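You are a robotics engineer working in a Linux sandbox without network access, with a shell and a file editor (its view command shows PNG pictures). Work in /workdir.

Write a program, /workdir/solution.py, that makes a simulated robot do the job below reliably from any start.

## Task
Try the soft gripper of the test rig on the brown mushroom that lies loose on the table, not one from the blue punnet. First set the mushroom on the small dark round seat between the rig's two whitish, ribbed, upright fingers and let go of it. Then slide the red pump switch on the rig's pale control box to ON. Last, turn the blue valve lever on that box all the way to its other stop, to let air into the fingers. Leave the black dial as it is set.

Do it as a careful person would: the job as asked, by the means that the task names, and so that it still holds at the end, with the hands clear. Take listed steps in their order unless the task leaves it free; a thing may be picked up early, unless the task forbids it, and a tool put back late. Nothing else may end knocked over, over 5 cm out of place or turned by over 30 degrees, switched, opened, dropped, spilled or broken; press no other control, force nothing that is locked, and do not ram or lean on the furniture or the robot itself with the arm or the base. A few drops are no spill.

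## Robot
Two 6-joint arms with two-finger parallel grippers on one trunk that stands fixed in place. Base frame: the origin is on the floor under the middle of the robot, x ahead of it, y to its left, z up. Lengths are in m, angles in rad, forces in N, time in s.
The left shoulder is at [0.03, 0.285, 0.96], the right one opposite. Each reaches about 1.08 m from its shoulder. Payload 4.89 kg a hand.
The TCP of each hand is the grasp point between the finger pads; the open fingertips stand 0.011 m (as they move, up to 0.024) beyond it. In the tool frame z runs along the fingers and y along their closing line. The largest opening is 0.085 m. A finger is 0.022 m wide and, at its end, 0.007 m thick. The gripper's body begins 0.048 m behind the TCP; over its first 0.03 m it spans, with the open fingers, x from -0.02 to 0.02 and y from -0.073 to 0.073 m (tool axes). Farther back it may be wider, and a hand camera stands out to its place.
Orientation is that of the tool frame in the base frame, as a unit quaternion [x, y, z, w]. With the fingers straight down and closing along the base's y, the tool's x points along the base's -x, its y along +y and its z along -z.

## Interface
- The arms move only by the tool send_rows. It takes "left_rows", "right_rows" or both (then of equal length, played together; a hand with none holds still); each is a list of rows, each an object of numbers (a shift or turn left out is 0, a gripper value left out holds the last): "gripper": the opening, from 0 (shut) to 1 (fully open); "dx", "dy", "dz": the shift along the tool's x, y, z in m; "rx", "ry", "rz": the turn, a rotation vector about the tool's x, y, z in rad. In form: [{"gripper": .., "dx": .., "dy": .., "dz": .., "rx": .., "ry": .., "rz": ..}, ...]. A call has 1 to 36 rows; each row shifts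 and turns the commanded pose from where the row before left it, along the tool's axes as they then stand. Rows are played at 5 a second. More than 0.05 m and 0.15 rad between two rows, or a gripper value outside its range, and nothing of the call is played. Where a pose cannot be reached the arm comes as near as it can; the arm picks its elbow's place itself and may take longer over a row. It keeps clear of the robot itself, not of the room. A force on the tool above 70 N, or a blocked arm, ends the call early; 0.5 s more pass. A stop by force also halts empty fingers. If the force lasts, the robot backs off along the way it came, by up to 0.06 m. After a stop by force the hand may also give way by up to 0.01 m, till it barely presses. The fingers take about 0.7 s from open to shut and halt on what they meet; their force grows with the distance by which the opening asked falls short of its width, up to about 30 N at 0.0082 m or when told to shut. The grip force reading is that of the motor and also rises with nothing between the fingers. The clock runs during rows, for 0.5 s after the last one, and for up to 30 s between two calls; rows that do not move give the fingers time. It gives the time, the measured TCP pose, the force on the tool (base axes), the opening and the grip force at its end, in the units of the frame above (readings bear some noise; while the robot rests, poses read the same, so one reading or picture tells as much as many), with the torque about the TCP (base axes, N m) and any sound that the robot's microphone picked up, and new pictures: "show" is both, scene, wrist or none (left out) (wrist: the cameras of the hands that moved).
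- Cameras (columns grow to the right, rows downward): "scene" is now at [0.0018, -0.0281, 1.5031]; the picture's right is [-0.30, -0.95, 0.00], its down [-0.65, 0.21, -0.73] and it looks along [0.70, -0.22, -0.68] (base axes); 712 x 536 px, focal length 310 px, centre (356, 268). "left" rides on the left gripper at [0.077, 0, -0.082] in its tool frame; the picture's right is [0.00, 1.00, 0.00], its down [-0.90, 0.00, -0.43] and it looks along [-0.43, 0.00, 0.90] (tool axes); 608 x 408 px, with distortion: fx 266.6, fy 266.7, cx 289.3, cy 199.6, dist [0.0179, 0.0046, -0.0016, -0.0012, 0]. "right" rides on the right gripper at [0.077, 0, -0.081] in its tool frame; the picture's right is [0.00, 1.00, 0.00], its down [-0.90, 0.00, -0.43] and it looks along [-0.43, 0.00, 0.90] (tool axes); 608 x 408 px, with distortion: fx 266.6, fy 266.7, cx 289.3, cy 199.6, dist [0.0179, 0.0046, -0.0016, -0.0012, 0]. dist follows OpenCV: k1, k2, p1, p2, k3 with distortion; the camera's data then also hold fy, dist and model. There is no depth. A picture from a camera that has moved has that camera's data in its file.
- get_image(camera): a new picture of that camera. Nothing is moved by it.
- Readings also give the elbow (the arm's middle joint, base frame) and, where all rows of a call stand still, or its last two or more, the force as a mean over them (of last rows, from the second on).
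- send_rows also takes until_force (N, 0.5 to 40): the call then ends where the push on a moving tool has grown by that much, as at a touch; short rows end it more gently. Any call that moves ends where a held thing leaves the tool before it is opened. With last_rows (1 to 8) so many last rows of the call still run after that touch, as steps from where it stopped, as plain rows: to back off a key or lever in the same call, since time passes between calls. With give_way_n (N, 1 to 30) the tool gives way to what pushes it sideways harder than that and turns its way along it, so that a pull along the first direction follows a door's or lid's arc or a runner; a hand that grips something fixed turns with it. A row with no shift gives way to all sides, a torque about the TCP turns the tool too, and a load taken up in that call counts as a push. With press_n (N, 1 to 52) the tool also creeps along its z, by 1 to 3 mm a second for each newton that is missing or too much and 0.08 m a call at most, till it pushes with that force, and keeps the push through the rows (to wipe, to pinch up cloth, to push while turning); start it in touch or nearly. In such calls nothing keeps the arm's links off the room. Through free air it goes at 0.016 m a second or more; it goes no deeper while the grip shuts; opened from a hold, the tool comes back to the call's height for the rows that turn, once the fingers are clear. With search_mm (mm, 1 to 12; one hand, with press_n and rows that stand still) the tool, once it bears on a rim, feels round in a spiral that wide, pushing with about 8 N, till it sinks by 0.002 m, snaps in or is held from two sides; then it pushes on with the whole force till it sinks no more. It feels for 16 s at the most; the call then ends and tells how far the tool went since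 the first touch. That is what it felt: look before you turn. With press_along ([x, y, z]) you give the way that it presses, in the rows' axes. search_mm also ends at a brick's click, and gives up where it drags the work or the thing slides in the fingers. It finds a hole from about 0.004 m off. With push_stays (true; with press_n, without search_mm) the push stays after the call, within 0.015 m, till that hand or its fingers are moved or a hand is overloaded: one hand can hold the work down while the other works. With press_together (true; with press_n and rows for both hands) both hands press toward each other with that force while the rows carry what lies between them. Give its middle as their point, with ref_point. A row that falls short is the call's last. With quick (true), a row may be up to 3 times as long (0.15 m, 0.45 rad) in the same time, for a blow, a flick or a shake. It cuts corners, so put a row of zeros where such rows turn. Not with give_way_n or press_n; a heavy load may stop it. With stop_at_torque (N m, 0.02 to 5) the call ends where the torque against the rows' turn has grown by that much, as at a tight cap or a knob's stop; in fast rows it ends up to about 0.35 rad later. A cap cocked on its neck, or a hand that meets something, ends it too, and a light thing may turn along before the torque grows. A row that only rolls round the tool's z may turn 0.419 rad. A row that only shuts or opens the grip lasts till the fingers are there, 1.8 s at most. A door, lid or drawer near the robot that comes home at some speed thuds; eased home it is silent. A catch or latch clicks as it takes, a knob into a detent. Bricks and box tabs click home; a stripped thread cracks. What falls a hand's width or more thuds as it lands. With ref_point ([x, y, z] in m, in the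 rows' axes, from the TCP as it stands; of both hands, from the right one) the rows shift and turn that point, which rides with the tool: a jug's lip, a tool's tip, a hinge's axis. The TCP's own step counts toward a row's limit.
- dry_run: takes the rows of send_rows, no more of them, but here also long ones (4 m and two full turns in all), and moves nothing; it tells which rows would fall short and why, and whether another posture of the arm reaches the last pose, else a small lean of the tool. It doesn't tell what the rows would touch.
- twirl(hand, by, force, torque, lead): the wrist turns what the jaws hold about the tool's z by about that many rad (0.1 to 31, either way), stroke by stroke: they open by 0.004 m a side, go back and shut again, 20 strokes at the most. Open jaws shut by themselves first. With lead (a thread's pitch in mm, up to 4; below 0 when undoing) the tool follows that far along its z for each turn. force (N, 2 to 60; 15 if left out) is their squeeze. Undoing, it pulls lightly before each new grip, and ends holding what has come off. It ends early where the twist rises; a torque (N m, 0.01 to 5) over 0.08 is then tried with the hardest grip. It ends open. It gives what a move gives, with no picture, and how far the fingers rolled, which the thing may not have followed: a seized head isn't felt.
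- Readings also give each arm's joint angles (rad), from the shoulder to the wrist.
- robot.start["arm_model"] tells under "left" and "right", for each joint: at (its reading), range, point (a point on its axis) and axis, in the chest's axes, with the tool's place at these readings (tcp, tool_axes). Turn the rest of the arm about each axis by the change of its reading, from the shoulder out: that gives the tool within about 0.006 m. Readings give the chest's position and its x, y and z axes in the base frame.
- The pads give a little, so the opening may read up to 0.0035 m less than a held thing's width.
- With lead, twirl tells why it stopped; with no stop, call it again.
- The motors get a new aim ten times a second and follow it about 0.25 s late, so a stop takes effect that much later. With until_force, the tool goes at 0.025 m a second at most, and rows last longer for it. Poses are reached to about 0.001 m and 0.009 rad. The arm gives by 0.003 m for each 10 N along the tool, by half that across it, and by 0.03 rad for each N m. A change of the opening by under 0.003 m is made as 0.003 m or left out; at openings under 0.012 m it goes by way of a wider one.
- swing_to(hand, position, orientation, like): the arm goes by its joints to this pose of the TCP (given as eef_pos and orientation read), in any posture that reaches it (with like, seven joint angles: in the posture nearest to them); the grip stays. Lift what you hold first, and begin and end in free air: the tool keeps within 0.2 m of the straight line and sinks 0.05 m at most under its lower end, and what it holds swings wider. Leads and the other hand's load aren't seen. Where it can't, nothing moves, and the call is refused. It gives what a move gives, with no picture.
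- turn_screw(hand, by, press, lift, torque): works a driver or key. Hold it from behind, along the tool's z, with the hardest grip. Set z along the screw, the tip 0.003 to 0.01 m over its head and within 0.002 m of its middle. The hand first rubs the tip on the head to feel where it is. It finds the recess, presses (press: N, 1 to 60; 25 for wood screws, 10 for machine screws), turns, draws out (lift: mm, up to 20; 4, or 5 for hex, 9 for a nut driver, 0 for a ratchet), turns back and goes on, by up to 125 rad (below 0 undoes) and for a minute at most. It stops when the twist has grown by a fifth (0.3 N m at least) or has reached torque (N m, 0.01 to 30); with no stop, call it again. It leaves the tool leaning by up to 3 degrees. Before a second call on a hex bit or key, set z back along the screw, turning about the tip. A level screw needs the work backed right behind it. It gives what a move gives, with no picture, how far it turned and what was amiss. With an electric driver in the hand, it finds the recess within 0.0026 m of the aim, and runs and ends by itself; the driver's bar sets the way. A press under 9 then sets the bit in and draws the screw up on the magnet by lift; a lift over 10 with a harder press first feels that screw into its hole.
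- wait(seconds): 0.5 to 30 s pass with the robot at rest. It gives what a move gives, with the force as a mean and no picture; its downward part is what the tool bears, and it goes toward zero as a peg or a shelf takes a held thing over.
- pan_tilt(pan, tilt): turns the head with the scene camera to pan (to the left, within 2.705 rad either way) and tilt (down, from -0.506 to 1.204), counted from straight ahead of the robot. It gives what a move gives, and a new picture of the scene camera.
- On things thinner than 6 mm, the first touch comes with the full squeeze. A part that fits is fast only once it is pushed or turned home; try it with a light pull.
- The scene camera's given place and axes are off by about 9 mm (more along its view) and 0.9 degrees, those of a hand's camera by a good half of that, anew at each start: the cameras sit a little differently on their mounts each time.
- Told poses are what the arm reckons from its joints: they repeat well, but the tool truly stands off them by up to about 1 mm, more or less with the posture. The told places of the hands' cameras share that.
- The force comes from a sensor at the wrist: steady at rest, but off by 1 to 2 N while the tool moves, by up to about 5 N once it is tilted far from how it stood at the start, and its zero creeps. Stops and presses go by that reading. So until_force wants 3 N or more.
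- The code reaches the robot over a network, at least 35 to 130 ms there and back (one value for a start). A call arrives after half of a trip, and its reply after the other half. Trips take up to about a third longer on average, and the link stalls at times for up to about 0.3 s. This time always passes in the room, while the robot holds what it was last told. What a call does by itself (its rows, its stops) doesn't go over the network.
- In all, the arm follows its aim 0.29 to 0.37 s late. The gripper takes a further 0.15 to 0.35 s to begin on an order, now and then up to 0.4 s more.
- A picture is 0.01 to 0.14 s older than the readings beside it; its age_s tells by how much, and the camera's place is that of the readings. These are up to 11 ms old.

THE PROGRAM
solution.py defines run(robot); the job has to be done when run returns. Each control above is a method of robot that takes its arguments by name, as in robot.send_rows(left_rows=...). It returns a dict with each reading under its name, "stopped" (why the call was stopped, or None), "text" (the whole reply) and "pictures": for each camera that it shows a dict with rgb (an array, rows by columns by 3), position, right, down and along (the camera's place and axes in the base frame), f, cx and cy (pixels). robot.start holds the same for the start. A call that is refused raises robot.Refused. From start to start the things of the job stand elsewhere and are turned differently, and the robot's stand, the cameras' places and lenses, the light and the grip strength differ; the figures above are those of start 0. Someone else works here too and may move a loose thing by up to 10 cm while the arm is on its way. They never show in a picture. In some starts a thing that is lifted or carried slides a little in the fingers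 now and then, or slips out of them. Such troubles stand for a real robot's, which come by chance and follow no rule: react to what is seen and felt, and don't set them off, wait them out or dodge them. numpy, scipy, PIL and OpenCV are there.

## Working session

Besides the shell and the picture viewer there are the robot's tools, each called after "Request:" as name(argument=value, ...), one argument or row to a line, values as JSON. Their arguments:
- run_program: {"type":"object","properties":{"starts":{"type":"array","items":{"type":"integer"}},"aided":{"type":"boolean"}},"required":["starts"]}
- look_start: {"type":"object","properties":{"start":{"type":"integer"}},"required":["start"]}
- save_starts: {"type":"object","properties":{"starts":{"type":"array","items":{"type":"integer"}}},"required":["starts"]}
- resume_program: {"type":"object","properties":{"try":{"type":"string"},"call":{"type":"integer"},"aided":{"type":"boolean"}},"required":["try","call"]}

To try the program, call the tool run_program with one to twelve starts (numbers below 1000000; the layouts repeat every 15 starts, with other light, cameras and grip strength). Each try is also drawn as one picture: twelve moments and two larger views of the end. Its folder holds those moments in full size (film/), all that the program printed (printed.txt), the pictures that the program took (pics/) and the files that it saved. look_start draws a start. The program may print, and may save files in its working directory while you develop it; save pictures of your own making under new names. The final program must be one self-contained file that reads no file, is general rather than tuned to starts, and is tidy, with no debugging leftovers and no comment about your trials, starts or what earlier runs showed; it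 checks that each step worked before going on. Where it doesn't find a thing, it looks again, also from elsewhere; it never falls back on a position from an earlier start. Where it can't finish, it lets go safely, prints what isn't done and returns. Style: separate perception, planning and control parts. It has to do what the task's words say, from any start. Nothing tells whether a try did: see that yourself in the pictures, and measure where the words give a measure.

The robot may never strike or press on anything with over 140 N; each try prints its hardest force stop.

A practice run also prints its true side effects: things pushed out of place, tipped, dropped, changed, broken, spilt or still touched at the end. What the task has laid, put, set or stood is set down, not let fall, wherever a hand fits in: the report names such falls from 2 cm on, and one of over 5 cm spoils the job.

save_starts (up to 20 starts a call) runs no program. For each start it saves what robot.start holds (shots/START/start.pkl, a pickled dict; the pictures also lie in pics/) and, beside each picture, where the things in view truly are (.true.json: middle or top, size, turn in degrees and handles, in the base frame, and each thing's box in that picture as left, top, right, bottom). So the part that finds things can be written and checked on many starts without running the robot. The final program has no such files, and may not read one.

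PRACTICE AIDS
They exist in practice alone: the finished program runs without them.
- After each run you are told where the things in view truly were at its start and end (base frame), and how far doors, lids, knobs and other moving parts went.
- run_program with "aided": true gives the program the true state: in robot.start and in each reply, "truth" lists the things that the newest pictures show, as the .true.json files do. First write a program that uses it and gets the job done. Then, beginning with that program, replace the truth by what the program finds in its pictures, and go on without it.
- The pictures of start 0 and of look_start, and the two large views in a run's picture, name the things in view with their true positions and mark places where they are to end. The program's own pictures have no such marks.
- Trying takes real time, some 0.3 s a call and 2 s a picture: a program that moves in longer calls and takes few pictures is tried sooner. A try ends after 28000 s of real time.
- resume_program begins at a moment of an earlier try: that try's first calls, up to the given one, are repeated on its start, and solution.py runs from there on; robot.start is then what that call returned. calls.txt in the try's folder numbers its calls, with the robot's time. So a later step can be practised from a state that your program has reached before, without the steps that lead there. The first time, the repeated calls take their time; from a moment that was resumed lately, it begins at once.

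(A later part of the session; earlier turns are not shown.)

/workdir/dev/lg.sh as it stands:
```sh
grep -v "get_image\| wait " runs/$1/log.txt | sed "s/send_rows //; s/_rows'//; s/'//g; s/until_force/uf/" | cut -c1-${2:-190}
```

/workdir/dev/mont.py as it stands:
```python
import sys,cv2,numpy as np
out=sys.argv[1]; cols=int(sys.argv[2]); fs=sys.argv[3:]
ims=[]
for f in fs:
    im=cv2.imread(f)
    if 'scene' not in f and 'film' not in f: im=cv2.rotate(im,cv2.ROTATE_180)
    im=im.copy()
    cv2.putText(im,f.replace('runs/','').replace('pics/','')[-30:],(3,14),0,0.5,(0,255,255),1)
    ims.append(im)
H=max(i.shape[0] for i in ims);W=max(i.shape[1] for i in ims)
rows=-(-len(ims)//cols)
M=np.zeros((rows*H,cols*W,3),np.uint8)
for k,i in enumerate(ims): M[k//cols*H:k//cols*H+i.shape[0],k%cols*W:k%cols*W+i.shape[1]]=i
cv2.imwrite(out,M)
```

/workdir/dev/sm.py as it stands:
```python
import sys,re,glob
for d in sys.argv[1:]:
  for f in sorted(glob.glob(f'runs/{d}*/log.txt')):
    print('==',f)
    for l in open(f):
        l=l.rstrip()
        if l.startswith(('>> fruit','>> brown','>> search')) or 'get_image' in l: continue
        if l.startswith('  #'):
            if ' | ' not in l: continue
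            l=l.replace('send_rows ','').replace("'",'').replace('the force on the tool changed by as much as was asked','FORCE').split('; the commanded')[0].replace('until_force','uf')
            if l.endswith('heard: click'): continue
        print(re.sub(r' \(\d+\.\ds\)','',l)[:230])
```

```bash
cd /workdir && python3 dev/sm.py 008_start13 008_start3 008_start10 | sed 's/>> //; s/box c=//' | grep -v "intool=.* \(6[0-9]\|7[0-9]\|3[0-9]\|4[0-9]\)\.[0-9]\] true" | cut -c1-165; sh dev/lg.sh 008_start7 120 | sed -n '/#2[5-9] \|#3[0-3] /p'; grep "#29 \|#31 " runs/008_start7/log.txt
```

```text
== runs/008_start13/log.txt
measure_rig [0.6685 0.0313 0.8009] -135.20 err [0.5 -0.7 0.9] -0.20 mount [3.1 2.4 -3.4 -6.6 0.9 -1.4] match 0.80
resting_mushroom [1.0217 0.0261 0.8193] tilt=0 az=-58 match=0.83 intool=[33.8 6.7 125.2] true c=[1.023, 0.027, 0.819] tilt=0
fit_cap [1.0236 0.0277 0.8191] tilt=1 az=-51 match=0.64 intool=[-1.5 1.2 14.5] true c=[1.023, 0.027, 0.819] tilt=0
fit_cap [1.0264 0.0281 0.835 ] tilt=7 az=-3 match=0.88 intool=[-3.3 -0.2 16.5] true c=[1.023, 0.027, 0.835] tilt=1
fit_cap [0.7956 0.0738 0.8363] tilt=6 az=58 match=0.77 intool=[-4.4 0.2 17.3] true c=[0.796, 0.069, 0.836] tilt=6
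!! Looking again: the mushroom cannot be set down as it is held.
fit_cap [0.795  0.0706 0.8364] tilt=11 az=75 match=0.82 intool=[-2.4 0.6 15.2] true c=[0.796, 0.069, 0.836] tilt=6
fit_cap [0.7948 0.0692 0.8364] tilt=12 az=76 match=0.88 intool=[-1.5 0.8 14.2] true c=[0.796, 0.069, 0.836] tilt=6
fit_cap [0.7952 0.0713 0.8365] tilt=6 az=68 match=0.79 intool=[-2.8 0.5 15.4] true c=[0.796, 0.069, 0.836] tilt=6
fit_cap [0.7952 0.0716 0.8364] tilt=7 az=65 match=0.78 intool=[-3.0 0.5 15.7] true c=[0.796, 0.069, 0.836] tilt=6
  #43 {right_rows: 36, uf: 4} t=67.8 p=[0.7958, 0.0591, 0.832] F=[-1.2, -0.3, 0.3] w=0.0455 g=4.8 | stopped in row 12 (right hand): FORCE
resting_mushroom [0.796  0.0706 0.8198] tilt=0 az=-20 match=0.91 intool=[33.6 7.6 122.1] true c=[0.797, 0.071, 0.819] tilt=0
fit_cap [0.7954 0.0707 0.8197] tilt=1 az=35 match=0.83 intool=[0.2 0.6 5.9] true c=[0.797, 0.071, 0.819] tilt=0
fit_cap [0.7983 0.0691 0.8324] tilt=6 az=110 match=0.99 intool=[-2.5 -0.3 9.6] true c=[0.796, 0.07, 0.835] tilt=0
fit_cap [0.6685 0.0317 0.89  ] tilt=0 az=-62 match=0.98 intool=[-2.8 -0.5 9.6] true c=[0.668, 0.034, 0.892] tilt=6
resting_mushroom [0.6678 0.0339 0.8744] tilt=0 az=-48 match=0.92 intool=[36.0 0.4 122.0] true c=[0.669, 0.035, 0.873] tilt=0
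  #87 {right_rows: 15, uf: 5} t=143.5 p=[0.61, -0.1364, 0.9181] F=[1.0, 0.6, -0.1] w=0.0 g=30.8 | stopped in row 10 (right hand): FORCE
read_switch 15.0 match 0.84 true 0.016
  #96 {right_rows: 17, uf: 5} t=170.2 p=[0.5068, -0.0172, 0.9179] F=[2.7, 0.3, -0.3] w=0.0 g=30.4 | heard: click | stopped in row 10 (right hand): FORCE
read_valve 52.3 match 0.95 true 50.0
!! Done: the mushroom is on the seat, the pump is on and the valve is open.
== runs/008_start3/log.txt
measure_rig [ 0.6768 -0.1797  0.8005] -45.19 err [1.8 0.3 0.5] -0.19 mount [-4.1 2.7 -3.8 -3.9 -6.9 9.1] match 0.81
resting_mushroom [0.7736 0.3024 0.8186] tilt=0 az=-139 match=0.86 intool=[34.1 -1.0 123.2] true c=[0.773, 0.302, 0.819] tilt=0
fit_cap [0.7722 0.3022 0.8191] tilt=1 az=-151 match=0.64 intool=[1.2 -0.8 5.2] true c=[0.773, 0.302, 0.819] tilt=0
fit_cap [0.7726 0.3042 0.8339] tilt=12 az=-176 match=0.93 intool=[0.3 0.8 6.0] true c=[0.772, 0.303, 0.835] tilt=0
  #33 {left_rows: 36} t=56.4 p=[0.7511, 0.2512, 0.8443] F=[0.1, 0.7, 0.1] w=0.044 g=1.6 | stopped in row 7 (left hand): the held thing left the tool
!! Looking again: the left hand did not get there (stopped in row 7 (left hand): the held thing left the tool; the commanded pose is now the measured one).
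fit_cap [0.759  0.2518 0.8215] tilt=28 az=119 match=0.98 intool=[-8.0 0.5 19.2] true c=[0.758, 0.251, 0.821] tilt=19
fit_cap [ 0.6346 -0.0513  0.8349] tilt=1 az=52 match=0.98 intool=[-8.1 1.0 19.4] true c=[0.634, -0.051, 0.834] tilt=11
resting_mushroom [ 0.6361 -0.0534  0.8189] tilt=0 az=126 match=0.81 intool=[31.1 -8.5 124.2] true c=[0.634, -0.054, 0.819] tilt=0
fit_cap [ 0.6341 -0.0534  0.8194] tilt=1 az=144 match=0.66 intool=[-0.1 -0.6 5.1] true c=[0.634, -0.054, 0.819] tilt=0
fit_cap [ 0.6358 -0.0523  0.8336] tilt=13 az=136 match=0.92 intool=[-1.2 1.0 6.9] true c=[0.634, -0.053, 0.835] tilt=1
fit_cap [ 0.6769 -0.1803  0.8871] tilt=9 az=25 match=0.93 intool=[-1.0 1.7 9.6] true c=[0.676, -0.178, 0.891] tilt=13
!! Looking again: the mushroom cannot be set down as it is held.
fit_cap [ 0.6768 -0.1804  0.8869] tilt=9 az=23 match=0.93 intool=[-1.1 1.8 9.7] true c=[0.676, -0.178, 0.891] tilt=13
  #72 {left_rows: 32} t=128.0 p=[0.6307, -0.0501, 0.8496] F=[-0.9, -0.2, 0.7] w=0.0436 g=0.1 | stopped in row 32 (left hand): the held thing left the tool
fit_cap [ 0.6271 -0.0554  0.8246] tilt=34 az=-83 match=0.78 intool=[-14.1 -1.3 18.5] true c=[0.624, -0.056, 0.818] tilt=52
fit_cap [ 0.6265 -0.0547  0.8218] tilt=51 az=-90 match=0.52 intool=[-15.8 -2.5 21.6] true c=[0.624, -0.056, 0.818] tilt=52
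resting_mushroom [ 0.6258 -0.057   0.8176] tilt=52 az=-96 match=0.88 intool=[20.9 -31.9 180.8] true c=[0.624, -0.056, 0.818] tilt=52
fit_cap [ 0.6256 -0.056   0.8177] tilt=52 az=-94 match=0.78 intool=[-0.3 -0.5 14.9] true c=[0.624, -0.056, 0.818] tilt=52
fit_cap [ 0.6273 -0.0565  0.832 ] tilt=56 az=-92 match=0.93 intool=[-0.7 1.7 15.8] true c=[0.626, -0.056, 0.833] tilt=52
fit_cap [ 0.6763 -0.1788  0.8899] tilt=0 az=109 match=0.47 intool=[-0.7 0.6 16.2] true c=[0.676, -0.178, 0.891] tilt=9
  #104 {left_rows: 13, uf: 3} t=179.0 p=[0.6829, -0.1723, 0.8897] F=[-0.1, 0.0, 0.8] w=0.0455 g=5.7 | stopped in row 13 (left hand): FORCE
resting_mushroom [ 0.6798 -0.1833  0.8708] tilt=0 az=60 match=0.91 intool=[34.6 -5.2 125.1] true c=[0.678, -0.182, 0.873] tilt=0
measure_rig [ 0.6752 -0.1809  0.8019] -44.82 err [0.2 -0.9 1.9] 0.18 mount [-2.7 1.5 -8.6 0.4 3.3 1.4] match 0.74
  #125 {right_rows: 17, uf: 5} t=229.3 p=[0.8395, -0.2372, 0.9194] F=[-0.5, 1.3, 0.0] w=0.0 g=34.1 | stopped in row 9 (right hand): FORCE
read_switch 15.2 match 0.60 true 0.016
  #133 {right_rows: 20, uf: 7} t=260.0 p=[0.7256, -0.3396, 0.918] F=[0.4, 0.5, 0.5] w=0.0 g=34.0 | heard: click, click
  #134 {right_rows: 17, uf: 5} t=262.2 p=[0.7257, -0.3409, 0.918] F=[0.2, 2.0, 0.1] w=0.0 g=33.8 | stopped in row 8 (right hand): FORCE
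read_valve 48.4 match 0.86 true 50.0
!! Done: the mushroom is on the seat, the pump is on and the valve is open.
== runs/008_start10/log.txt
measure_rig [ 0.6558 -0.149   0.8002] -0.40 err [0.8 1.0 0.2] -0.40 mount [0.4 -4.3 -6.1 -13.2 -1.7 5.8] match 0.85
resting_mushroom [0.3345 0.5051 0.8196] tilt=0 az=43 match=0.88 intool=[26.2 3.2 124.6] true c=[0.334, 0.505, 0.819] tilt=0
fit_cap [0.3334 0.5049 0.8194] tilt=0 az=45 match=0.91 intool=[0.9 0.5 6.7] true c=[0.334, 0.505, 0.819] tilt=0
fit_cap [0.3358 0.5058 0.8296] tilt=6 az=175 match=0.96 intool=[-2.7 0.9 11.4] true c=[0.334, 0.505, 0.834] tilt=0
fit_cap [ 0.6569 -0.1475  0.8904] tilt=3 az=-91 match=0.97 intool=[-3.5 -0.0 12.3] true c=[0.657, -0.15, 0.896] tilt=6
resting_mushroom [ 0.6546 -0.1532  0.8718] tilt=0 az=116 match=0.90 intool=[35.3 -0.2 124.0] true c=[0.654, -0.154, 0.873] tilt=0
  #51 {left_rows: 15, uf: 5} t=105.6 p=[0.8115, -0.0723, 0.9187] F=[-2.0, -0.3, 1.3] w=0.0 g=14.6 | stopped in row 9 (left hand): FORCE
read_switch 14.0 match 0.85 true 0.016
  #59 {left_rows: 21, uf: 7} t=134.0 p=[0.7957, -0.2214, 0.92] F=[-1.3, 0.6, 0.5] w=0.0 g=14.6 | heard: click, click
  #60 {left_rows: 17, uf: 5} t=136.4 p=[0.797, -0.2233, 0.9199] F=[-2.7, 1.8, 0.4] w=0.0 g=14.4 | stopped in row 9 (left hand): FORCE
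read_valve 49.2 match 0.91 true 50.0
!! Done: the mushroom is on the seat, the pump is on and the valve is open.
  #26 {left: 3} t=55.3 p=[0.5247, 0.1346, 0.8279] F=[0.3, -0.8, 0.1] w=0.0504 g=0.1
  #27 {left: 3} t=57.1 p=[0.5247, 0.1346, 0.8282] F=[0.1, -0.8, 0.6] w=0.0447 g=4.3
  #29 {left: 5} t=60.0 p=[0.525, 0.1346, 0.844] F=[-0.3, 0.3, -0.9] w=0.0447 g=4.1
  #32 {left: 36} t=69.4 p=[0.5931, -0.1103, 0.843] F=[0.5, 0.3, -1.2] w=0.0447 g=4.1
  #33 {left: 13} t=72.5 p=[0.6974, -0.1495, 0.9024] F=[0.3, -0.1, -0.6] w=0.0433 g=0.2 | stopped in row 13 (left hand): 
  #29 send_rows {'left_rows': 5} t=60.0 p=[0.525, 0.1346, 0.844] F=[-0.3, 0.3, -0.9] w=0.0447 g=4.1
  #31 get_image {'camera': 'left'}
```

```bash
cd /workdir && P=runs/008_start7/pics; ls $P | grep png | head -24 | tr '\n' ' '; python3 dev/mont.py /tmp/m.png 3 $(ls $P/*left.png | sed -n '8,9p;11,12p;15,16p')
```

```text
000_left.png 000_right.png 000_scene.png 004_scene.png 008_left.png 012_left.png 016_left.png 019_left.png 025_left.png 028_left.png 032_left.png 039_left.png 044_left.png 049_left.png 053_left.png 057_left.png 061_left.png 066_left.png 070_left.png 073_left.png 080_left.png 086_left.png 097_left.png 101_left.png 
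```

View /tmp/m.png

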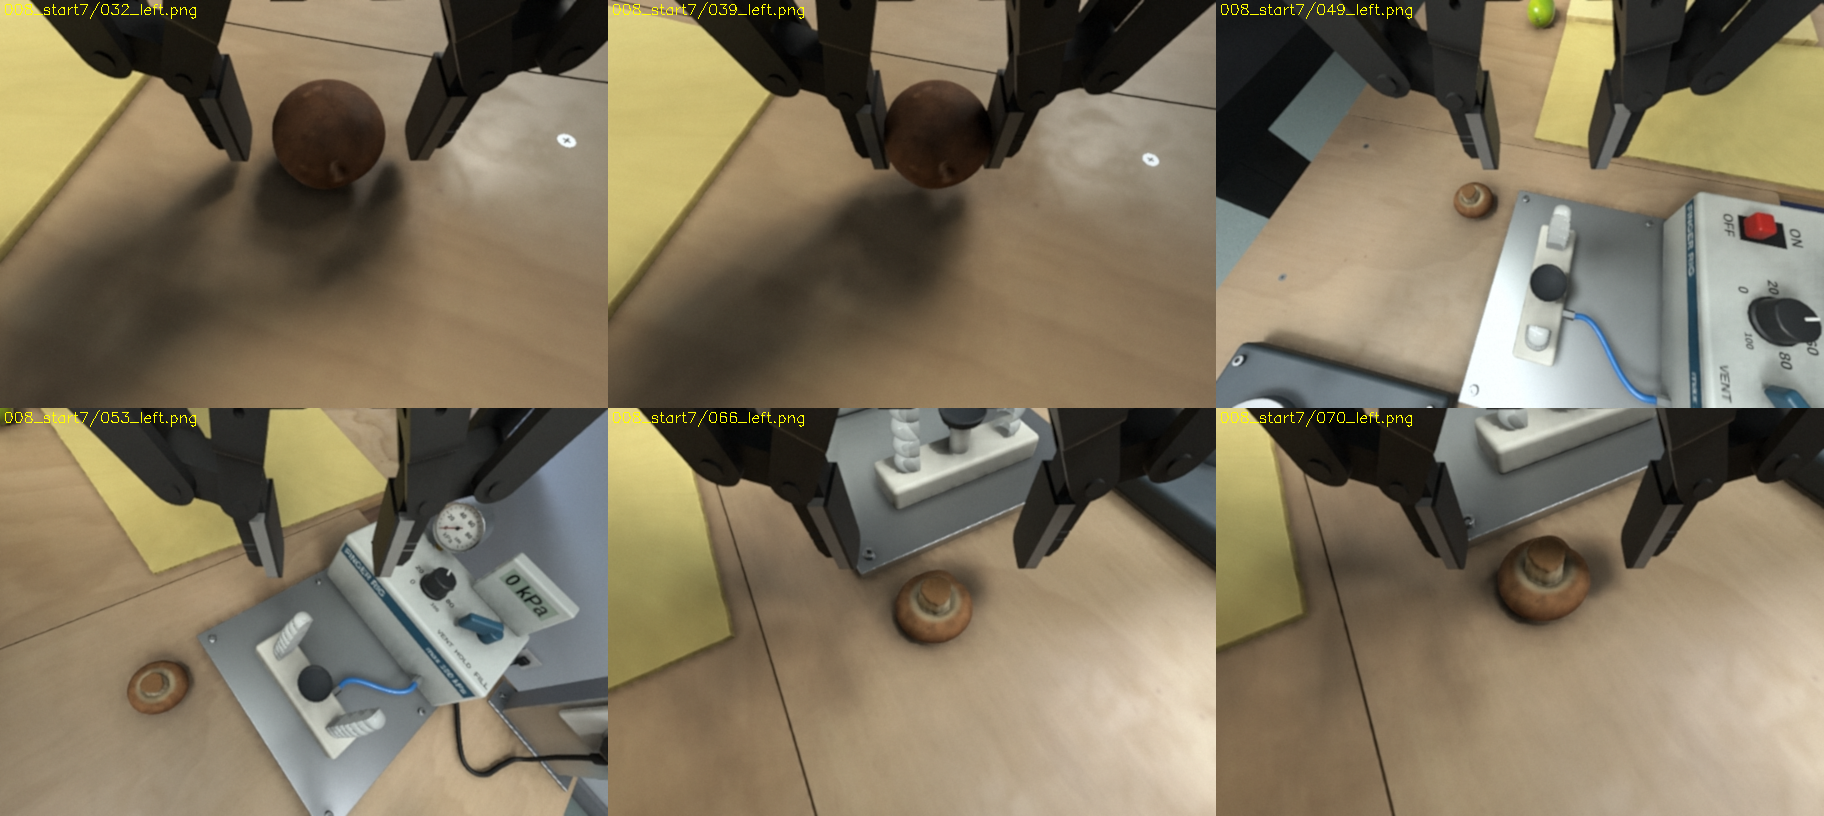

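```bash
cd /workdir; cat dev/p0_head.py dev/p1_see.py
```

```text
"""Try the soft-finger rig on the loose mushroom: seat it, switch the pump on, open the valve.

Parts: shapes (what the things look like), perception (pictures -> places),
planning (places -> paths), control (paths -> robot calls) and the job itself.

The rig frame has its origin on the table under the seat, x towards the control
box, y to the left and z up. Lengths are in m, angles in rad, forces in N.
"""
import itertools
from dataclasses import dataclass

import cv2
import numpy as np
from scipy import ndimage
from scipy.optimize import least_squares
from scipy.spatial.transform import Rotation


class Failure(Exception):
    """A step could not be done."""


# ======================================================================
# Shapes
# ======================================================================

UP = np.array([0.0, 0.0, 1.0])
BENCH_HEIGHT = 0.80

SEAT_TOP, SEAT_RADIUS = 0.0545, 0.017
PANEL_TOP = 0.088
SWITCH_OFF, SWITCH_TRAVEL = np.array([0.162, 0.078]), 0.016
SWITCH_HALF, SWITCH_TOP = np.array([0.0065, 0.0087]), 0.105
DIAL, DIAL_TOP = np.array([0.168, 0.005]), 0.1095
VALVE_PIVOT, VALVE_TOP = np.array([0.178, -0.070]), 0.113
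VALVE_VENT, VALVE_FILL = np.radians(130.0), np.radians(230.0)
LEVER_LENGTH, LEVER_HALF_WIDTH = 0.039, 0.0043

CAP_RADIUS, CAP_HALF_HEIGHT, CAP_CENTRE = 0.0238, 0.0157, 0.0228
STEM_RADIUS = 0.009
LYING_TILT = np.radians(52.0)

# Boxes (x0, x1, y0, y1, z0, z1) round what is bolted to the bench, in the rig frame.
FIXTURES = {
    "table": (-3.0, 3.0, -3.0, 3.0, -0.2, 0.0),
    "wall": (1.03, 1.5, -3.0, 3.0, 0.0, 2.0),
    "mats": (-0.070, 0.350, 0.180, 1.000, 0.0, 0.010),
    "plate": (-0.060, 0.245, -0.115, 0.115, 0.0, 0.009),
    "bar": (-0.020, 0.020, -0.069, 0.069, 0.0, 0.028),
    "seat": (-0.017, 0.017, -0.017, 0.017, 0.0, SEAT_TOP),
    "left finger": (-0.011, 0.011, 0.038, 0.056, 0.0, 0.121),
    "right finger": (-0.011, 0.011, -0.056, -0.038, 0.0, 0.121),
    "hose": (0.020, 0.120, -0.085, -0.010, 0.0, 0.035),
    "box": (0.118, 0.238, -0.110, 0.110, 0.0, PANEL_TOP),
    "switch": (0.155, 0.185, 0.070, 0.086, 0.0, SWITCH_TOP),
    "dial": (0.152, 0.184, -0.011, 0.021, 0.0, DIAL_TOP),
    "valve": (0.143, 0.190, -0.100, -0.040, 0.0, VALVE_TOP),
    "valve hub": (0.171, 0.187, -0.077, -0.063, 0.0, 0.103),
    "gauge": (0.211, 0.238, 0.011, 0.069, 0.0, 0.157),
    "display": (0.218, 0.238, -0.101, -0.021, 0.0, 0.148),
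    "socket": (0.165, 0.265, -0.285, -0.165, 0.0, 0.175),
    "cord": (0.070, 0.200, -0.250, -0.110, 0.0, 0.090),
    "tester foot": (-0.280, -0.062, -0.252, -0.108, 0.0, 0.035),
    "tester": (-0.235, -0.070, -0.225, -0.138, 0.0, 0.350),
    "tester lever": (-0.135, -0.072, -0.255, -0.210, 0.22, 0.418),
}


def unit(v):
    return v / np.linalg.norm(v, axis=-1, keepdims=True)


def level(angle):
    """Horizontal unit vector(s) at this heading."""
    angle = np.asarray(angle, float)
    return np.stack([np.cos(angle), np.sin(angle), np.zeros_like(angle)], axis=-1)


def circle(count):
    return level(np.arange(count) * 2 * np.pi / count)


def turned(rotvec):
    return Rotation.from_rotvec(rotvec).as_matrix()


def wrapped(angle):
    return (angle + np.pi) % (2 * np.pi) - np.pi


@dataclass
class Frame:
    """A rigid frame: its origin and its axes (columns) in the parent frame."""
    origin: np.ndarray
    axes: np.ndarray

    @classmethod
    def upright(cls, origin, heading):
        return cls(np.array(origin, float), turned(UP * heading))

    @property
    def heading(self):
        return float(np.arctan2(self.axes[1, 0], self.axes[0, 0]))

    def out(self, points):
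        return np.asarray(points, float) @ self.axes.T + self.origin

    def into(self, points):
        return (np.asarray(points, float) - self.origin) @ self.axes


FULL_OPENING = 0.085
PAD_HALF_WIDTH, PAD_THICKNESS, PAD_LENGTH = 0.0108, 0.0069, 0.0375
HAND_CAMERA = np.array([0.077, 0.0, -0.082])


def tip_reach(opening):
    """How far the fingertips stand beyond the TCP; they swing forward as they shut."""
    return np.sqrt(0.0575 ** 2 - (opening / 2 - 0.0057) ** 2) - 0.0336


def hand_balls(opening):
    """Balls (x, y, z, radius) that cover the gripper and its camera, in the tool frame."""
    tip, half = tip_reach(opening), opening / 2
    balls = [(0, 0, -0.100, 0.042), (0, 0, -0.135, 0.044), (0.045, 0, -0.110, 0.025),
             (0.082, 0.012, -0.095, 0.028), (0.082, -0.012, -0.095, 0.028)]
    for side in (-1, 1):
        for x in (-0.007, 0.0, 0.007):
            balls += [(x, side * (half + 0.0037), tip - back, 0.0045) for back in (0.004, 0.011)]
        for x in (-0.005, 0.005):
            balls += [(x, side * (half + 0.006), tip - back, 0.008) for back in (0.020, 0.031)]
        for x in (-0.008, 0.008):
            balls += [(x, side * (half + 0.009), tip - 0.046, 0.013),
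                      (x, side * (half / 2 + 0.012), tip / 2 - 0.061, 0.014)]
        balls += [(0, side * (half + 0.024), tip - 0.052, 0.012),
                  (0, side * (half * 0.8 + 0.030), tip - 0.072, 0.013),
                  (0, side * (half * 0.6 + 0.034), tip - 0.095, 0.015)]
    return np.array(balls)


@dataclass
class Part:
    """A convex body that stands out in one colour channel; `shown` picks usable points of its outline."""
    corners: np.ndarray
    channel: str
    shown: object = None


def block(xs, ys, zs):
    return np.array(list(itertools.product(xs, ys, zs)), float)


def rounded_block(xs, ys, zs, chamfer=0.0012):
    spans, inset = np.array([xs, ys, zs], float), np.array([chamfer, -chamfer])
    return np.vstack([block(*(spans + np.outer(1 - keep, inset))) for keep in np.eye(3)])


def drum(centre, radius, zs):
    rim = np.r_[centre, 0.0] + radius * circle(36)
    return np.vstack([rim + z * UP for z in zs])


def pad_part(side):
    """A pad of the open gripper; its own camera sees the tip and the far inner edge against the room."""
    half, tip = FULL_OPENING / 2, tip_reach(FULL_OPENING)
    ys = side * half, side * (half + PAD_THICKNESS)
    pad = [block((inset - PAD_HALF_WIDTH, PAD_HALF_WIDTH - inset), ys, (tip - PAD_LENGTH, tip - back))
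           for inset, back in ((0.0, 0.004), (0.0012, 0.0012), (0.004, 0.0))]
    return Part(np.vstack(pad), "dark", lambda p: (p[:, 2] > tip - 0.007)
                | ((p[:, 0] < -0.01) & (p[:, 2] > tip - 0.034) & (np.abs(p[:, 1]) < half + 0.001)))


PADS = [pad_part(-1), pad_part(1)]
RIG_PARTS = [
    Part(drum((0.0, 0.0), SEAT_RADIUS, (SEAT_TOP - 0.0025, SEAT_TOP + 0.0005)), "dark"),
    Part(np.vstack([drum(DIAL, 0.0168, (PANEL_TOP, PANEL_TOP + 0.003)), drum(DIAL, 0.0132, [DIAL_TOP])]), "dark"),
    Part(block((-0.0592, 0.245), (-0.1136, 0.1136), (0.0, 0.0085)), "blue", lambda p: p[:, 0] < 0.11),
]
SWITCH = Part(rounded_block(*np.outer(SWITCH_HALF, (-1, 1)), (PANEL_TOP, SWITCH_TOP)), "red")
LEVER = Part(rounded_block((0.0, LEVER_LENGTH), (-LEVER_HALF_WIDTH, LEVER_HALF_WIDTH), (0.095, VALVE_TOP)), "blue",
             lambda p: p[:, 0] > 0.016)
CAP = Part(np.vstack([drum((0.0, 0.0), CAP_RADIUS * np.cos(a), [CAP_HALF_HEIGHT * np.sin(a)])
                      for a in np.linspace(-1.5, 1.5, 17)]), "red")


def switch_frame(rig, travel):
    return Frame(rig.out([SWITCH_OFF[0] + travel, SWITCH_OFF[1], 0.0]), rig.axes)


def lever_frame(rig, angle):
    return Frame.upright(rig.out([*VALVE_PIVOT, 0.0]), rig.heading + angle)


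@dataclass
class Mushroom:
    """The middle of the cap, and the direction from the stem to the cap."""
    centre: np.ndarray
    axis: np.ndarray

    @property
    def frame(self):
        across = unit(np.cross(self.axis, np.eye(3)[np.abs(self.axis).argmin()]))
        return Frame(self.centre, np.c_[across, np.cross(self.axis, across), self.axis])

    @property
    def tilt(self):
        return float(np.arccos(np.clip(self.axis[2], -1, 1)))

    def extent(self, directions):
        """How far the mushroom reaches from the middle of its cap in these directions."""
        along = directions @ self.axis
        across = np.sqrt(np.maximum(1 - along ** 2, 0))
        return np.maximum(np.hypot(CAP_RADIUS * across, CAP_HALF_HEIGHT * along),
                          STEM_RADIUS * across - CAP_CENTRE * along)

    def into(self, frame):
        return Mushroom(frame.into(self.centre), self.axis @ frame.axes)

    def out_of(self, frame):
        return Mushroom(frame.out(self.centre), frame.axes @ self.axis)

# ======================================================================
# Perception
# ======================================================================
# A mount is how far a camera really sits off its told place: a shift and a turn in its own axes.

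MOUNT_SPREAD = np.array([0.003, 0.003, 0.006, 0.006, 0.006, 0.006])
LEAST_EDGE = {"dark": 0.008, "red": 0.012, "blue": 0.02}


def sight_blocked(eye, points, rig=None, balls=()):
    """Which points are hidden from `eye` by a ball, or by a fixture that they are not part of."""
    points = np.atleast_2d(points)
    hidden = np.zeros(len(points), bool)
    rays = points - eye
    if len(balls):
        offsets = balls[:, :3] - eye
        share = np.clip(rays @ offsets.T / np.sum(rays ** 2, axis=1)[:, None], 0, 1)
        hidden |= np.any(np.linalg.norm(share[..., None] * rays[:, None] - offsets, axis=2) < balls[:, 3], axis=1)
    if rig is not None:
        boxes = np.array(list(FIXTURES.values())).reshape(-1, 3, 2)
        eye, points = rig.into(eye), rig.into(points)
        cuts = (boxes - eye[:, None]) / (points - eye + 1e-12)[:, None, :, None]
        enter, leave = cuts.min(axis=3).max(axis=2), cuts.max(axis=3).min(axis=2)
        own = np.all((points[:, None] > boxes[..., 0] - 0.002) & (points[:, None] < boxes[..., 1] + 0.002), axis=2)
        hidden |= np.any((enter < leave) & (enter < 1) & (leave > 0) & ~own, axis=1)
    return hidden


def finger_balls(tool, opening):
    """The parts of a gripper that stand in its camera's view, in the base frame."""
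    balls = hand_balls(opening)
    balls = balls[balls[:, 0] < 0.03]
    return np.c_[tool.out(balls[:, :3]), balls[:, 3] + 0.0015]


class Picture:
    """One picture with its camera, split into the colour channels that the things stand out in."""

    def __init__(self, data, mount=np.zeros(6), tool=None, in_view=np.zeros((0, 4))):
        self.told = Frame(np.array(data["position"], float), np.c_[data["right"], data["down"], data["along"]])
        self.focal = np.array([data["f"], data.get("fy", data["f"])])
        self.centre = np.array([data["cx"], data["cy"]])
        self.distortion = np.array(data.get("dist", np.zeros(5)), float)
        self.mount, self.tool, self.in_view = mount, tool, in_view
        rgb = cv2.GaussianBlur(np.asarray(data["rgb"], np.float32), (0, 0), 0.7)
        log = np.log(rgb + 10)
        self.size = np.array(rgb.shape[1::-1])
        self.channels = {"dark": -rgb.mean(axis=2) / 255, "dim": -log.mean(axis=2), "light": log.mean(axis=2),
                         "red": log[..., 0] - log[..., 1], "blue": log[..., 2] - log[..., 0],
                         "green": 2 * log[..., 1] - log[..., 0] - log[..., 2]}

    def camera(self, mount=None):
        mount = self.mount if mount is None else mount
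        return Frame(self.told.out(mount[:3]), self.told.axes @ turned(mount[3:]))

    def project(self, points, mount=None):
        local = self.camera(mount).into(points)
        x, y = np.moveaxis(np.clip(local[..., :2] / np.maximum(local[..., 2:], 1e-6), -3, 3), -1, 0)
        k1, k2, p1, p2, k3 = self.distortion
        r2 = x * x + y * y
        gain = 1 + np.polyval([k3, k2, k1, 0], np.minimum(r2, 2.5))
        bent = [x * gain + 2 * p1 * x * y + p2 * (r2 + 2 * x * x), y * gain + 2 * p2 * x * y + p1 * (r2 + 2 * y * y)]
        return np.stack(bent, axis=-1) * self.focal + self.centre

    def holds(self, pixels, border=4):
        return np.all((pixels > border) & (pixels < self.size - 1 - border), axis=-1)

    def shows(self, points, rig=None):
        return self.holds(self.project(points)) & ~sight_blocked(self.camera().origin, points, rig, self.in_view)

    def sample(self, channel, pixels):
        return ndimage.map_coordinates(self.channels[channel], [pixels[..., 1], pixels[..., 0]], order=1, mode="nearest")

    def at(self, channel, points):
        return self.sample(channel, self.project(points))

    def edges(self, channel, pixels, normals, reach):
        """Along each normal, the nearby place where the channel falls most, and whether it is an edge."""
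        steps = np.arange(-reach - 1, reach + 1.25, 0.5)
        lines = pixels[:, None] + steps[:, None] * normals[:, None]
        along = (normals @ [[0, 1], [-1, 0]])[:, None]
        profile = np.mean([self.sample(channel, lines + k * along) for k in (-1.5, 0, 1.5)], axis=0)
        fall = -2 * ndimage.gaussian_filter1d(profile, 1.5, axis=1, order=1, mode="nearest")
        best = np.argmax((fall * np.exp(-0.5 * (steps / (reach + 1)) ** 2))[:, 1:-1], axis=1) + 1
        before, peak, after = (fall[np.arange(len(best)), best + k] for k in (-1, 0, 1))
        offset = steps[best] + 0.25 * np.clip((after - before) / np.maximum(2 * peak - before - after, 1e-9), -2, 2)
        return pixels + offset[:, None] * normals, (peak > LEAST_EDGE[channel]) & (np.abs(offset) < reach)


def outline(picture, part, frame, mount, spacing=3.0):
    """Points round a part's outline (in its own frame), with their outward normals in the picture."""
    pixels = picture.project(frame.out(part.corners), mount)
    hull = cv2.convexHull(pixels.astype(np.float32), returnPoints=False)[:, 0]
    ring = np.r_[hull, hull[0]]
    sides = np.diff(pixels[ring], axis=0) + 1e-9
    marks = np.r_[0.0, np.cumsum(np.linalg.norm(sides, axis=1))]
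    stops = np.linspace(0, marks[-1], int(np.clip(marks[-1] / spacing, 8, 120)), endpoint=False)
    points = np.stack([np.interp(stops, marks, column) for column in part.corners[ring].T], axis=1)
    normals = unit(sides[np.searchsorted(marks, stops, side="right") - 1]) @ [[0, -1], [1, 0]]
    keep = part.shown(points) if part.shown else np.ones(len(points), bool)
    return points[keep], normals[keep]


def fit_outlines(sightings, guess, priors, reaches, rig=None):
    """Adjust numbers until the outlines of parts lie on the edges in pictures.

    A sighting is (picture, parts, locate), where locate(numbers) gives the parts' frame and
    the camera's mount. Returns the numbers, and for each sighting the share of its visible
    outline that lies on an edge.
    """
    numbers = np.array(guess, float)
    for reach in reaches:
        matches = []
        for picture, parts, locate in sightings:
            frame, mount = locate(numbers)
            pieces = []
            for part in parts:
                points, normals = outline(picture, part, frame, mount)
                world = frame.out(points)
                keep = picture.holds(picture.project(world, mount))
                if frame is not picture.tool:
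                    keep &= ~sight_blocked(picture.camera(mount).origin, world, rig, picture.in_view)
                targets, found = picture.edges(part.channel, picture.project(world[keep], mount), normals[keep], reach)
                pieces.append((points[keep], normals[keep], targets, found))
            matches.append([np.concatenate(column) for column in zip(*pieces)])

        def misses(values):
            result = []
            for (picture, _, locate), (points, normals, targets, found) in zip(sightings, matches):
                frame, mount = locate(values)
                result.append(np.sum((picture.project(frame.out(points), mount) - targets) * normals, axis=1)[found])
            return result

        def residuals(values):
            miss, scale = np.concatenate(misses(values)), reach / 4
            return np.r_[np.sign(miss) * np.sqrt(np.log1p((miss / scale) ** 2)), priors(values)]

        numbers = least_squares(residuals, numbers, x_scale="jac", max_nfev=15).x
    return numbers, [np.sum(np.exp(-(miss / 2) ** 2)) / max(len(match[0]), 15)
                     for miss, match in zip(misses(numbers), matches)]


def guess_mount(pictures):
    """A hand camera's mount, from where its open fingers stand in its pictures."""
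    side, depth = np.arange(-0.012, 0.0121, 0.001), np.arange(-0.02, 0.0201, 0.002)
    shifts, score = block(side, side, depth), 0.0
    for picture in pictures:
        points, normals = map(np.concatenate, zip(*(outline(picture, p, picture.tool, np.zeros(6), 6.0) for p in PADS)))
        slope = np.stack(np.gradient(cv2.GaussianBlur(picture.channels["light"], (0, 0), 2.0))[::-1], axis=-1)
        slope /= np.linalg.norm(slope, axis=2, keepdims=True) + 0.03
        pixels = picture.project(picture.tool.out(points) - (shifts @ picture.told.axes.T)[:, None], np.zeros(6))
        columns, rows = np.moveaxis(np.clip(np.round(pixels), 0, picture.size - 1).astype(int), -1, 0)
        score = score + (np.sum(slope[rows, columns] * normals, axis=2) * picture.holds(pixels)).sum(axis=1)
    sightings = [(p, PADS, lambda mount, p=p: (p.tool, mount)) for p in pictures]
    return fit_outlines(sightings, np.r_[shifts[score.argmax()], 0, 0, 0], lambda m: 2 * m / MOUNT_SPREAD, (5, 3))[0]


def ground_grid(centre, half_size, cell):
    ticks = np.arange(-half_size, half_size, cell)
    return np.stack(np.meshgrid(ticks, ticks, [0.0], indexing="ij"), axis=-1)[:, :, 0] + centre


# Spots that together give the rig away: place, channel, largest size, clear contrast, weight.
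RIG_SPOTS = [
    ((0.165, 0.078, 0.097), "red", 0.05, 0.30, 2.0),
    ((0.171, -0.063, 0.101), "blue", 0.06, 0.25, 1.5),
    ((0.168, 0.005, 0.098), "dim", 0.06, 0.70, 1.0),
    ((0.000, 0.000, 0.052), "dim", 0.06, 0.40, 1.0),
    ((0.070, -0.045, 0.021), "blue", 0.03, 0.12, 0.5),
    ((0.000, 0.050, 0.035), "light", 0.07, 0.25, 0.5),
    ((0.000, -0.050, 0.035), "light", 0.07, 0.25, 0.5),
]


def search_rig(picture, centre, half_size, headings, cell=0.004):
    """The place and heading at which the rig's coloured spots match best, and how well (0 to 1)."""
    grid = ground_grid(centre, half_size + 0.2, cell)
    maps = []
    for place, channel, size, contrast, weight in RIG_SPOTS:
        pixels = picture.project(grid + place[2] * UP)
        disc = cv2.getStructuringElement(cv2.MORPH_ELLIPSE, (int(size / cell) | 1,) * 2)
        spots = cv2.morphologyEx(picture.sample(channel, pixels), cv2.MORPH_TOPHAT, disc) * picture.holds(pixels)
        maps.append(weight * np.tanh(cv2.GaussianBlur(spots, (0, 0), 0.005 / cell) / contrast))
    rim, best = int(0.2 / cell), (-1.0, None)
    inner = len(grid) - 2 * rim
    for heading in headings:
        starts = rim + np.round(Frame.upright([0, 0, 0], heading).out([s[0] for s in RIG_SPOTS]) / cell).astype(int)
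        score = sum(m[i:i + inner, j:j + inner] for m, (i, j, _) in zip(maps, starts))
        i, j = np.unravel_index(score.argmax(), score.shape)
        if score[i, j] > best[0]:
            best = score[i, j], Frame.upright(grid[i + rim, j + rim], heading)
    return best[1], best[0] / sum(s[4] for s in RIG_SPOTS)


def read_control(picture, rig, part, frame_at, settings):
    """The setting at which a moving part's outline matches best, and how well."""
    def contrast(setting):
        frame = frame_at(rig, setting)
        points, normals = outline(picture, part, frame, picture.mount)
        pixels = picture.project(frame.out(points))
        return np.mean(picture.sample(part.channel, pixels - 3 * normals)
                       - picture.sample(part.channel, pixels + 3 * normals))

    guess = max(settings, key=contrast)
    numbers, shares = fit_outlines([(picture, [part], lambda n: (frame_at(rig, n[0]), picture.mount))], [guess],
                                   lambda n: (n - guess) / np.ptp(settings), (5, 3), rig)
    return numbers[0], shares[0]


def read_switch(picture, rig):
    return read_control(picture, rig, SWITCH, switch_frame, np.linspace(0.0, SWITCH_TRAVEL, 17))


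def read_valve(picture, rig):
    return read_control(picture, rig, LEVER, lever_frame, np.linspace(VALVE_VENT, VALVE_FILL, 41))


def measure_rig(pictures, rough):
    """The rig's place and the hand camera's mount from close pictures, and their poorest match."""
    mount = guess_mount(pictures)
    for picture in pictures:
        picture.mount = mount
    headings = rough.heading + np.radians(np.arange(-12.0, 12.1))
    rig, _ = max((search_rig(p, rough.origin, 0.08, headings, 0.002) for p in pictures), key=lambda found: found[1])
    travel, angle = (max((read(p, rig) for p in pictures), key=lambda r: r[1])[0] for read in (read_switch, read_valve))
    guess = np.r_[mount, rig.origin, rig.heading, travel, angle]

    def rig_at(numbers):
        return Frame.upright(numbers[6:9], numbers[9])

    sightings = [sighting for p in pictures for sighting in (
        (p, RIG_PARTS, lambda n: (rig_at(n), n[:6])),
        (p, [SWITCH], lambda n: (switch_frame(rig_at(n), n[10]), n[:6])),
        (p, [LEVER], lambda n: (lever_frame(rig_at(n), n[11]), n[:6])),
        (p, PADS, lambda n, tool=p.tool: (tool, n[:6])))]
    numbers, shares = fit_outlines(sightings, guess, lambda n: np.r_[2 * n[:6] / MOUNT_SPREAD, (n - guess)[6:] / 0.05],
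                                   (8, 5, 3, 3), rig)
    return rig_at(numbers), numbers[:6], np.reshape(shares, (len(pictures), -1)).mean(axis=1).min()


def round_spots(picture, channel, centre, half_size, least, cell=0.004):
    """Places where a thing of about a mushroom's size stands out all round, clearest first."""
    grid = ground_grid(centre, half_size + 0.05, cell)
    pixels = picture.project(grid)
    view = picture.sample(channel, pixels)
    middle, fine = cv2.GaussianBlur(view, (0, 0), 0.009 / cell), cv2.GaussianBlur(view, (0, 0), 0.004 / cell)
    ring = np.round(0.042 / cell * circle(12)[:, :2]).astype(int)
    contrast = middle - np.sort([np.roll(fine, shift, axis=(0, 1)) for shift in ring], axis=0)[-3]
    peaks = (contrast == ndimage.maximum_filter(contrast, int(0.05 / cell))) & (contrast > least)
    peaks &= picture.holds(pixels) & np.all(np.abs(grid - centre)[..., :2] < half_size, axis=-1)
    return grid[peaks][np.argsort(-contrast[peaks])]


def bench_spots(picture, rig, channel, least, height=CAP_CENTRE):
    """Round spots that lie in plain view on the part of the bench round the rig."""
    spots = round_spots(picture, channel, rig.out([-0.1, 0.35, height]), 0.72, least)
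    x, y, _ = rig.into(spots).T
    spots = spots[(x > -0.41) & (x < 0.28) & (y > -0.35) & (y < 1.0)]
    boxes = np.array([box for box in FIXTURES.values() if box[5] > 0.04]).reshape(-1, 3, 2)
    local = rig.into(spots)[:, None]
    spots = spots[~np.all((local > boxes[..., 0]) & (local < boxes[..., 1]), axis=2).any(axis=1)]
    return spots[picture.shows(spots, rig)]


def brown_spots(picture, rig, height=CAP_CENTRE):
    """Where a loose mushroom may be: brown, darker than the bench, and not in anything blue."""
    rim = circle(16)
    found = []
    for spot in bench_spots(picture, rig, "red", 0.06, height):
        core, ring = spot + 0.012 * rim, spot + 0.045 * rim
        red, blue, light = (np.median(picture.at(channel, core)) for channel in ("red", "blue", "light"))
        brown = 0.2 < red < -0.85 * blue and light < np.percentile(picture.at("light", ring), 75) - 0.15
        if brown and np.percentile(picture.at("blue", ring), 80) < 0.4:
            found.append(spot)
    return found


def fruit_balls(picture, rig):
    """Balls round the green fruit that lie about, larger where they are seen from afar."""
    spots = bench_spots(picture, rig, "green", 0.25)
    return np.c_[spots, 0.034 + 0.025 * np.linalg.norm(spots - picture.camera().origin, axis=1)]


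# How freely a fit may shift and turn the cap, along and about the base axes.
ANY_POSE = np.array([0.01, 0.01, 0.01, 0.15, 0.15, 0.15])
SAME_TILT = np.array([0.01, 0.01, 0.01, 0.005, 0.005, 0.4])
SAME_TILT_AND_HEIGHT = np.array([0.01, 0.01, 0.0002, 0.005, 0.005, 0.1])
GOOD_MATCH = 0.5


def fit_cap(pictures, guess, rig, freedom, reaches=(10, 5, 3)):
    """The mushroom near `guess` whose cap matches the pictures best, and its poorest match."""
    start = guess.frame

    def frame(numbers):
        return Frame(start.origin + numbers[:3], turned(numbers[3:]) @ start.axes)

    sightings = [(p, [CAP], lambda n, p=p: (frame(n), p.mount)) for p in pictures]
    numbers, shares = fit_outlines(sightings, np.zeros(6), lambda n: n / freedom, reaches, rig)
    return Mushroom(frame(numbers).origin, frame(numbers).axes[:, 2]), min(shares)


def stem_agrees(picture, mushroom):
    """Whether the end that faces the camera is pale if it is the stem, and brown if it is the cap."""
    sight = unit(picture.camera().origin - mushroom.centre)
    facing = sight @ mushroom.axis
    end = mushroom.centre + mushroom.axis * (0.008 if facing > 0 else 0.002 - CAP_CENTRE)
    rim = Mushroom(np.zeros(3), sight).frame.out(circle(12))
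    cap_red = np.percentile(picture.at("red", mushroom.centre + 0.014 * rim), 70)
    return (np.median(picture.at("red", end + 0.003 * rim)) < 0.65 * cap_red) == (facing <= 0)


def resting_mushroom(pictures, spots, rig):
    """The mushroom that shows as these spots, on its stem, its cap or its side, and how well it matches."""
    across = [np.eye(3) - np.outer(*[unit(spot - p.camera().origin)] * 2) for p, spot in zip(pictures, spots)]
    across[-1] += 1e-3 * np.eye(3)
    centre = np.linalg.solve(sum(across), sum(a @ spot for a, spot in zip(across, spots)))
    lying = np.cos(LYING_TILT) * UP + np.sin(LYING_TILT) * circle(6)
    fits = [fit_cap(pictures, Mushroom(centre, axis), rig, SAME_TILT) for axis in (UP, -UP, *lying)]
    mushroom, match = max(fits, key=lambda fit: fit[1] + 0.08 * (fit[0].axis[2] > 0.9)
                          + 0.15 * np.mean([stem_agrees(p, fit[0]) for p in pictures]))
    leaning = fit_cap(pictures, mushroom, rig, ANY_POSE)
    return leaning if leaning[1] > match + 0.15 else (mushroom, match)


def on_seat(mushroom, rig):
    x, y, z = rig.into(mushroom.centre)
    return np.hypot(x, y) < 0.6 * SEAT_RADIUS and abs(z - mushroom.extent(-UP) - SEAT_TOP) < 0.006
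```

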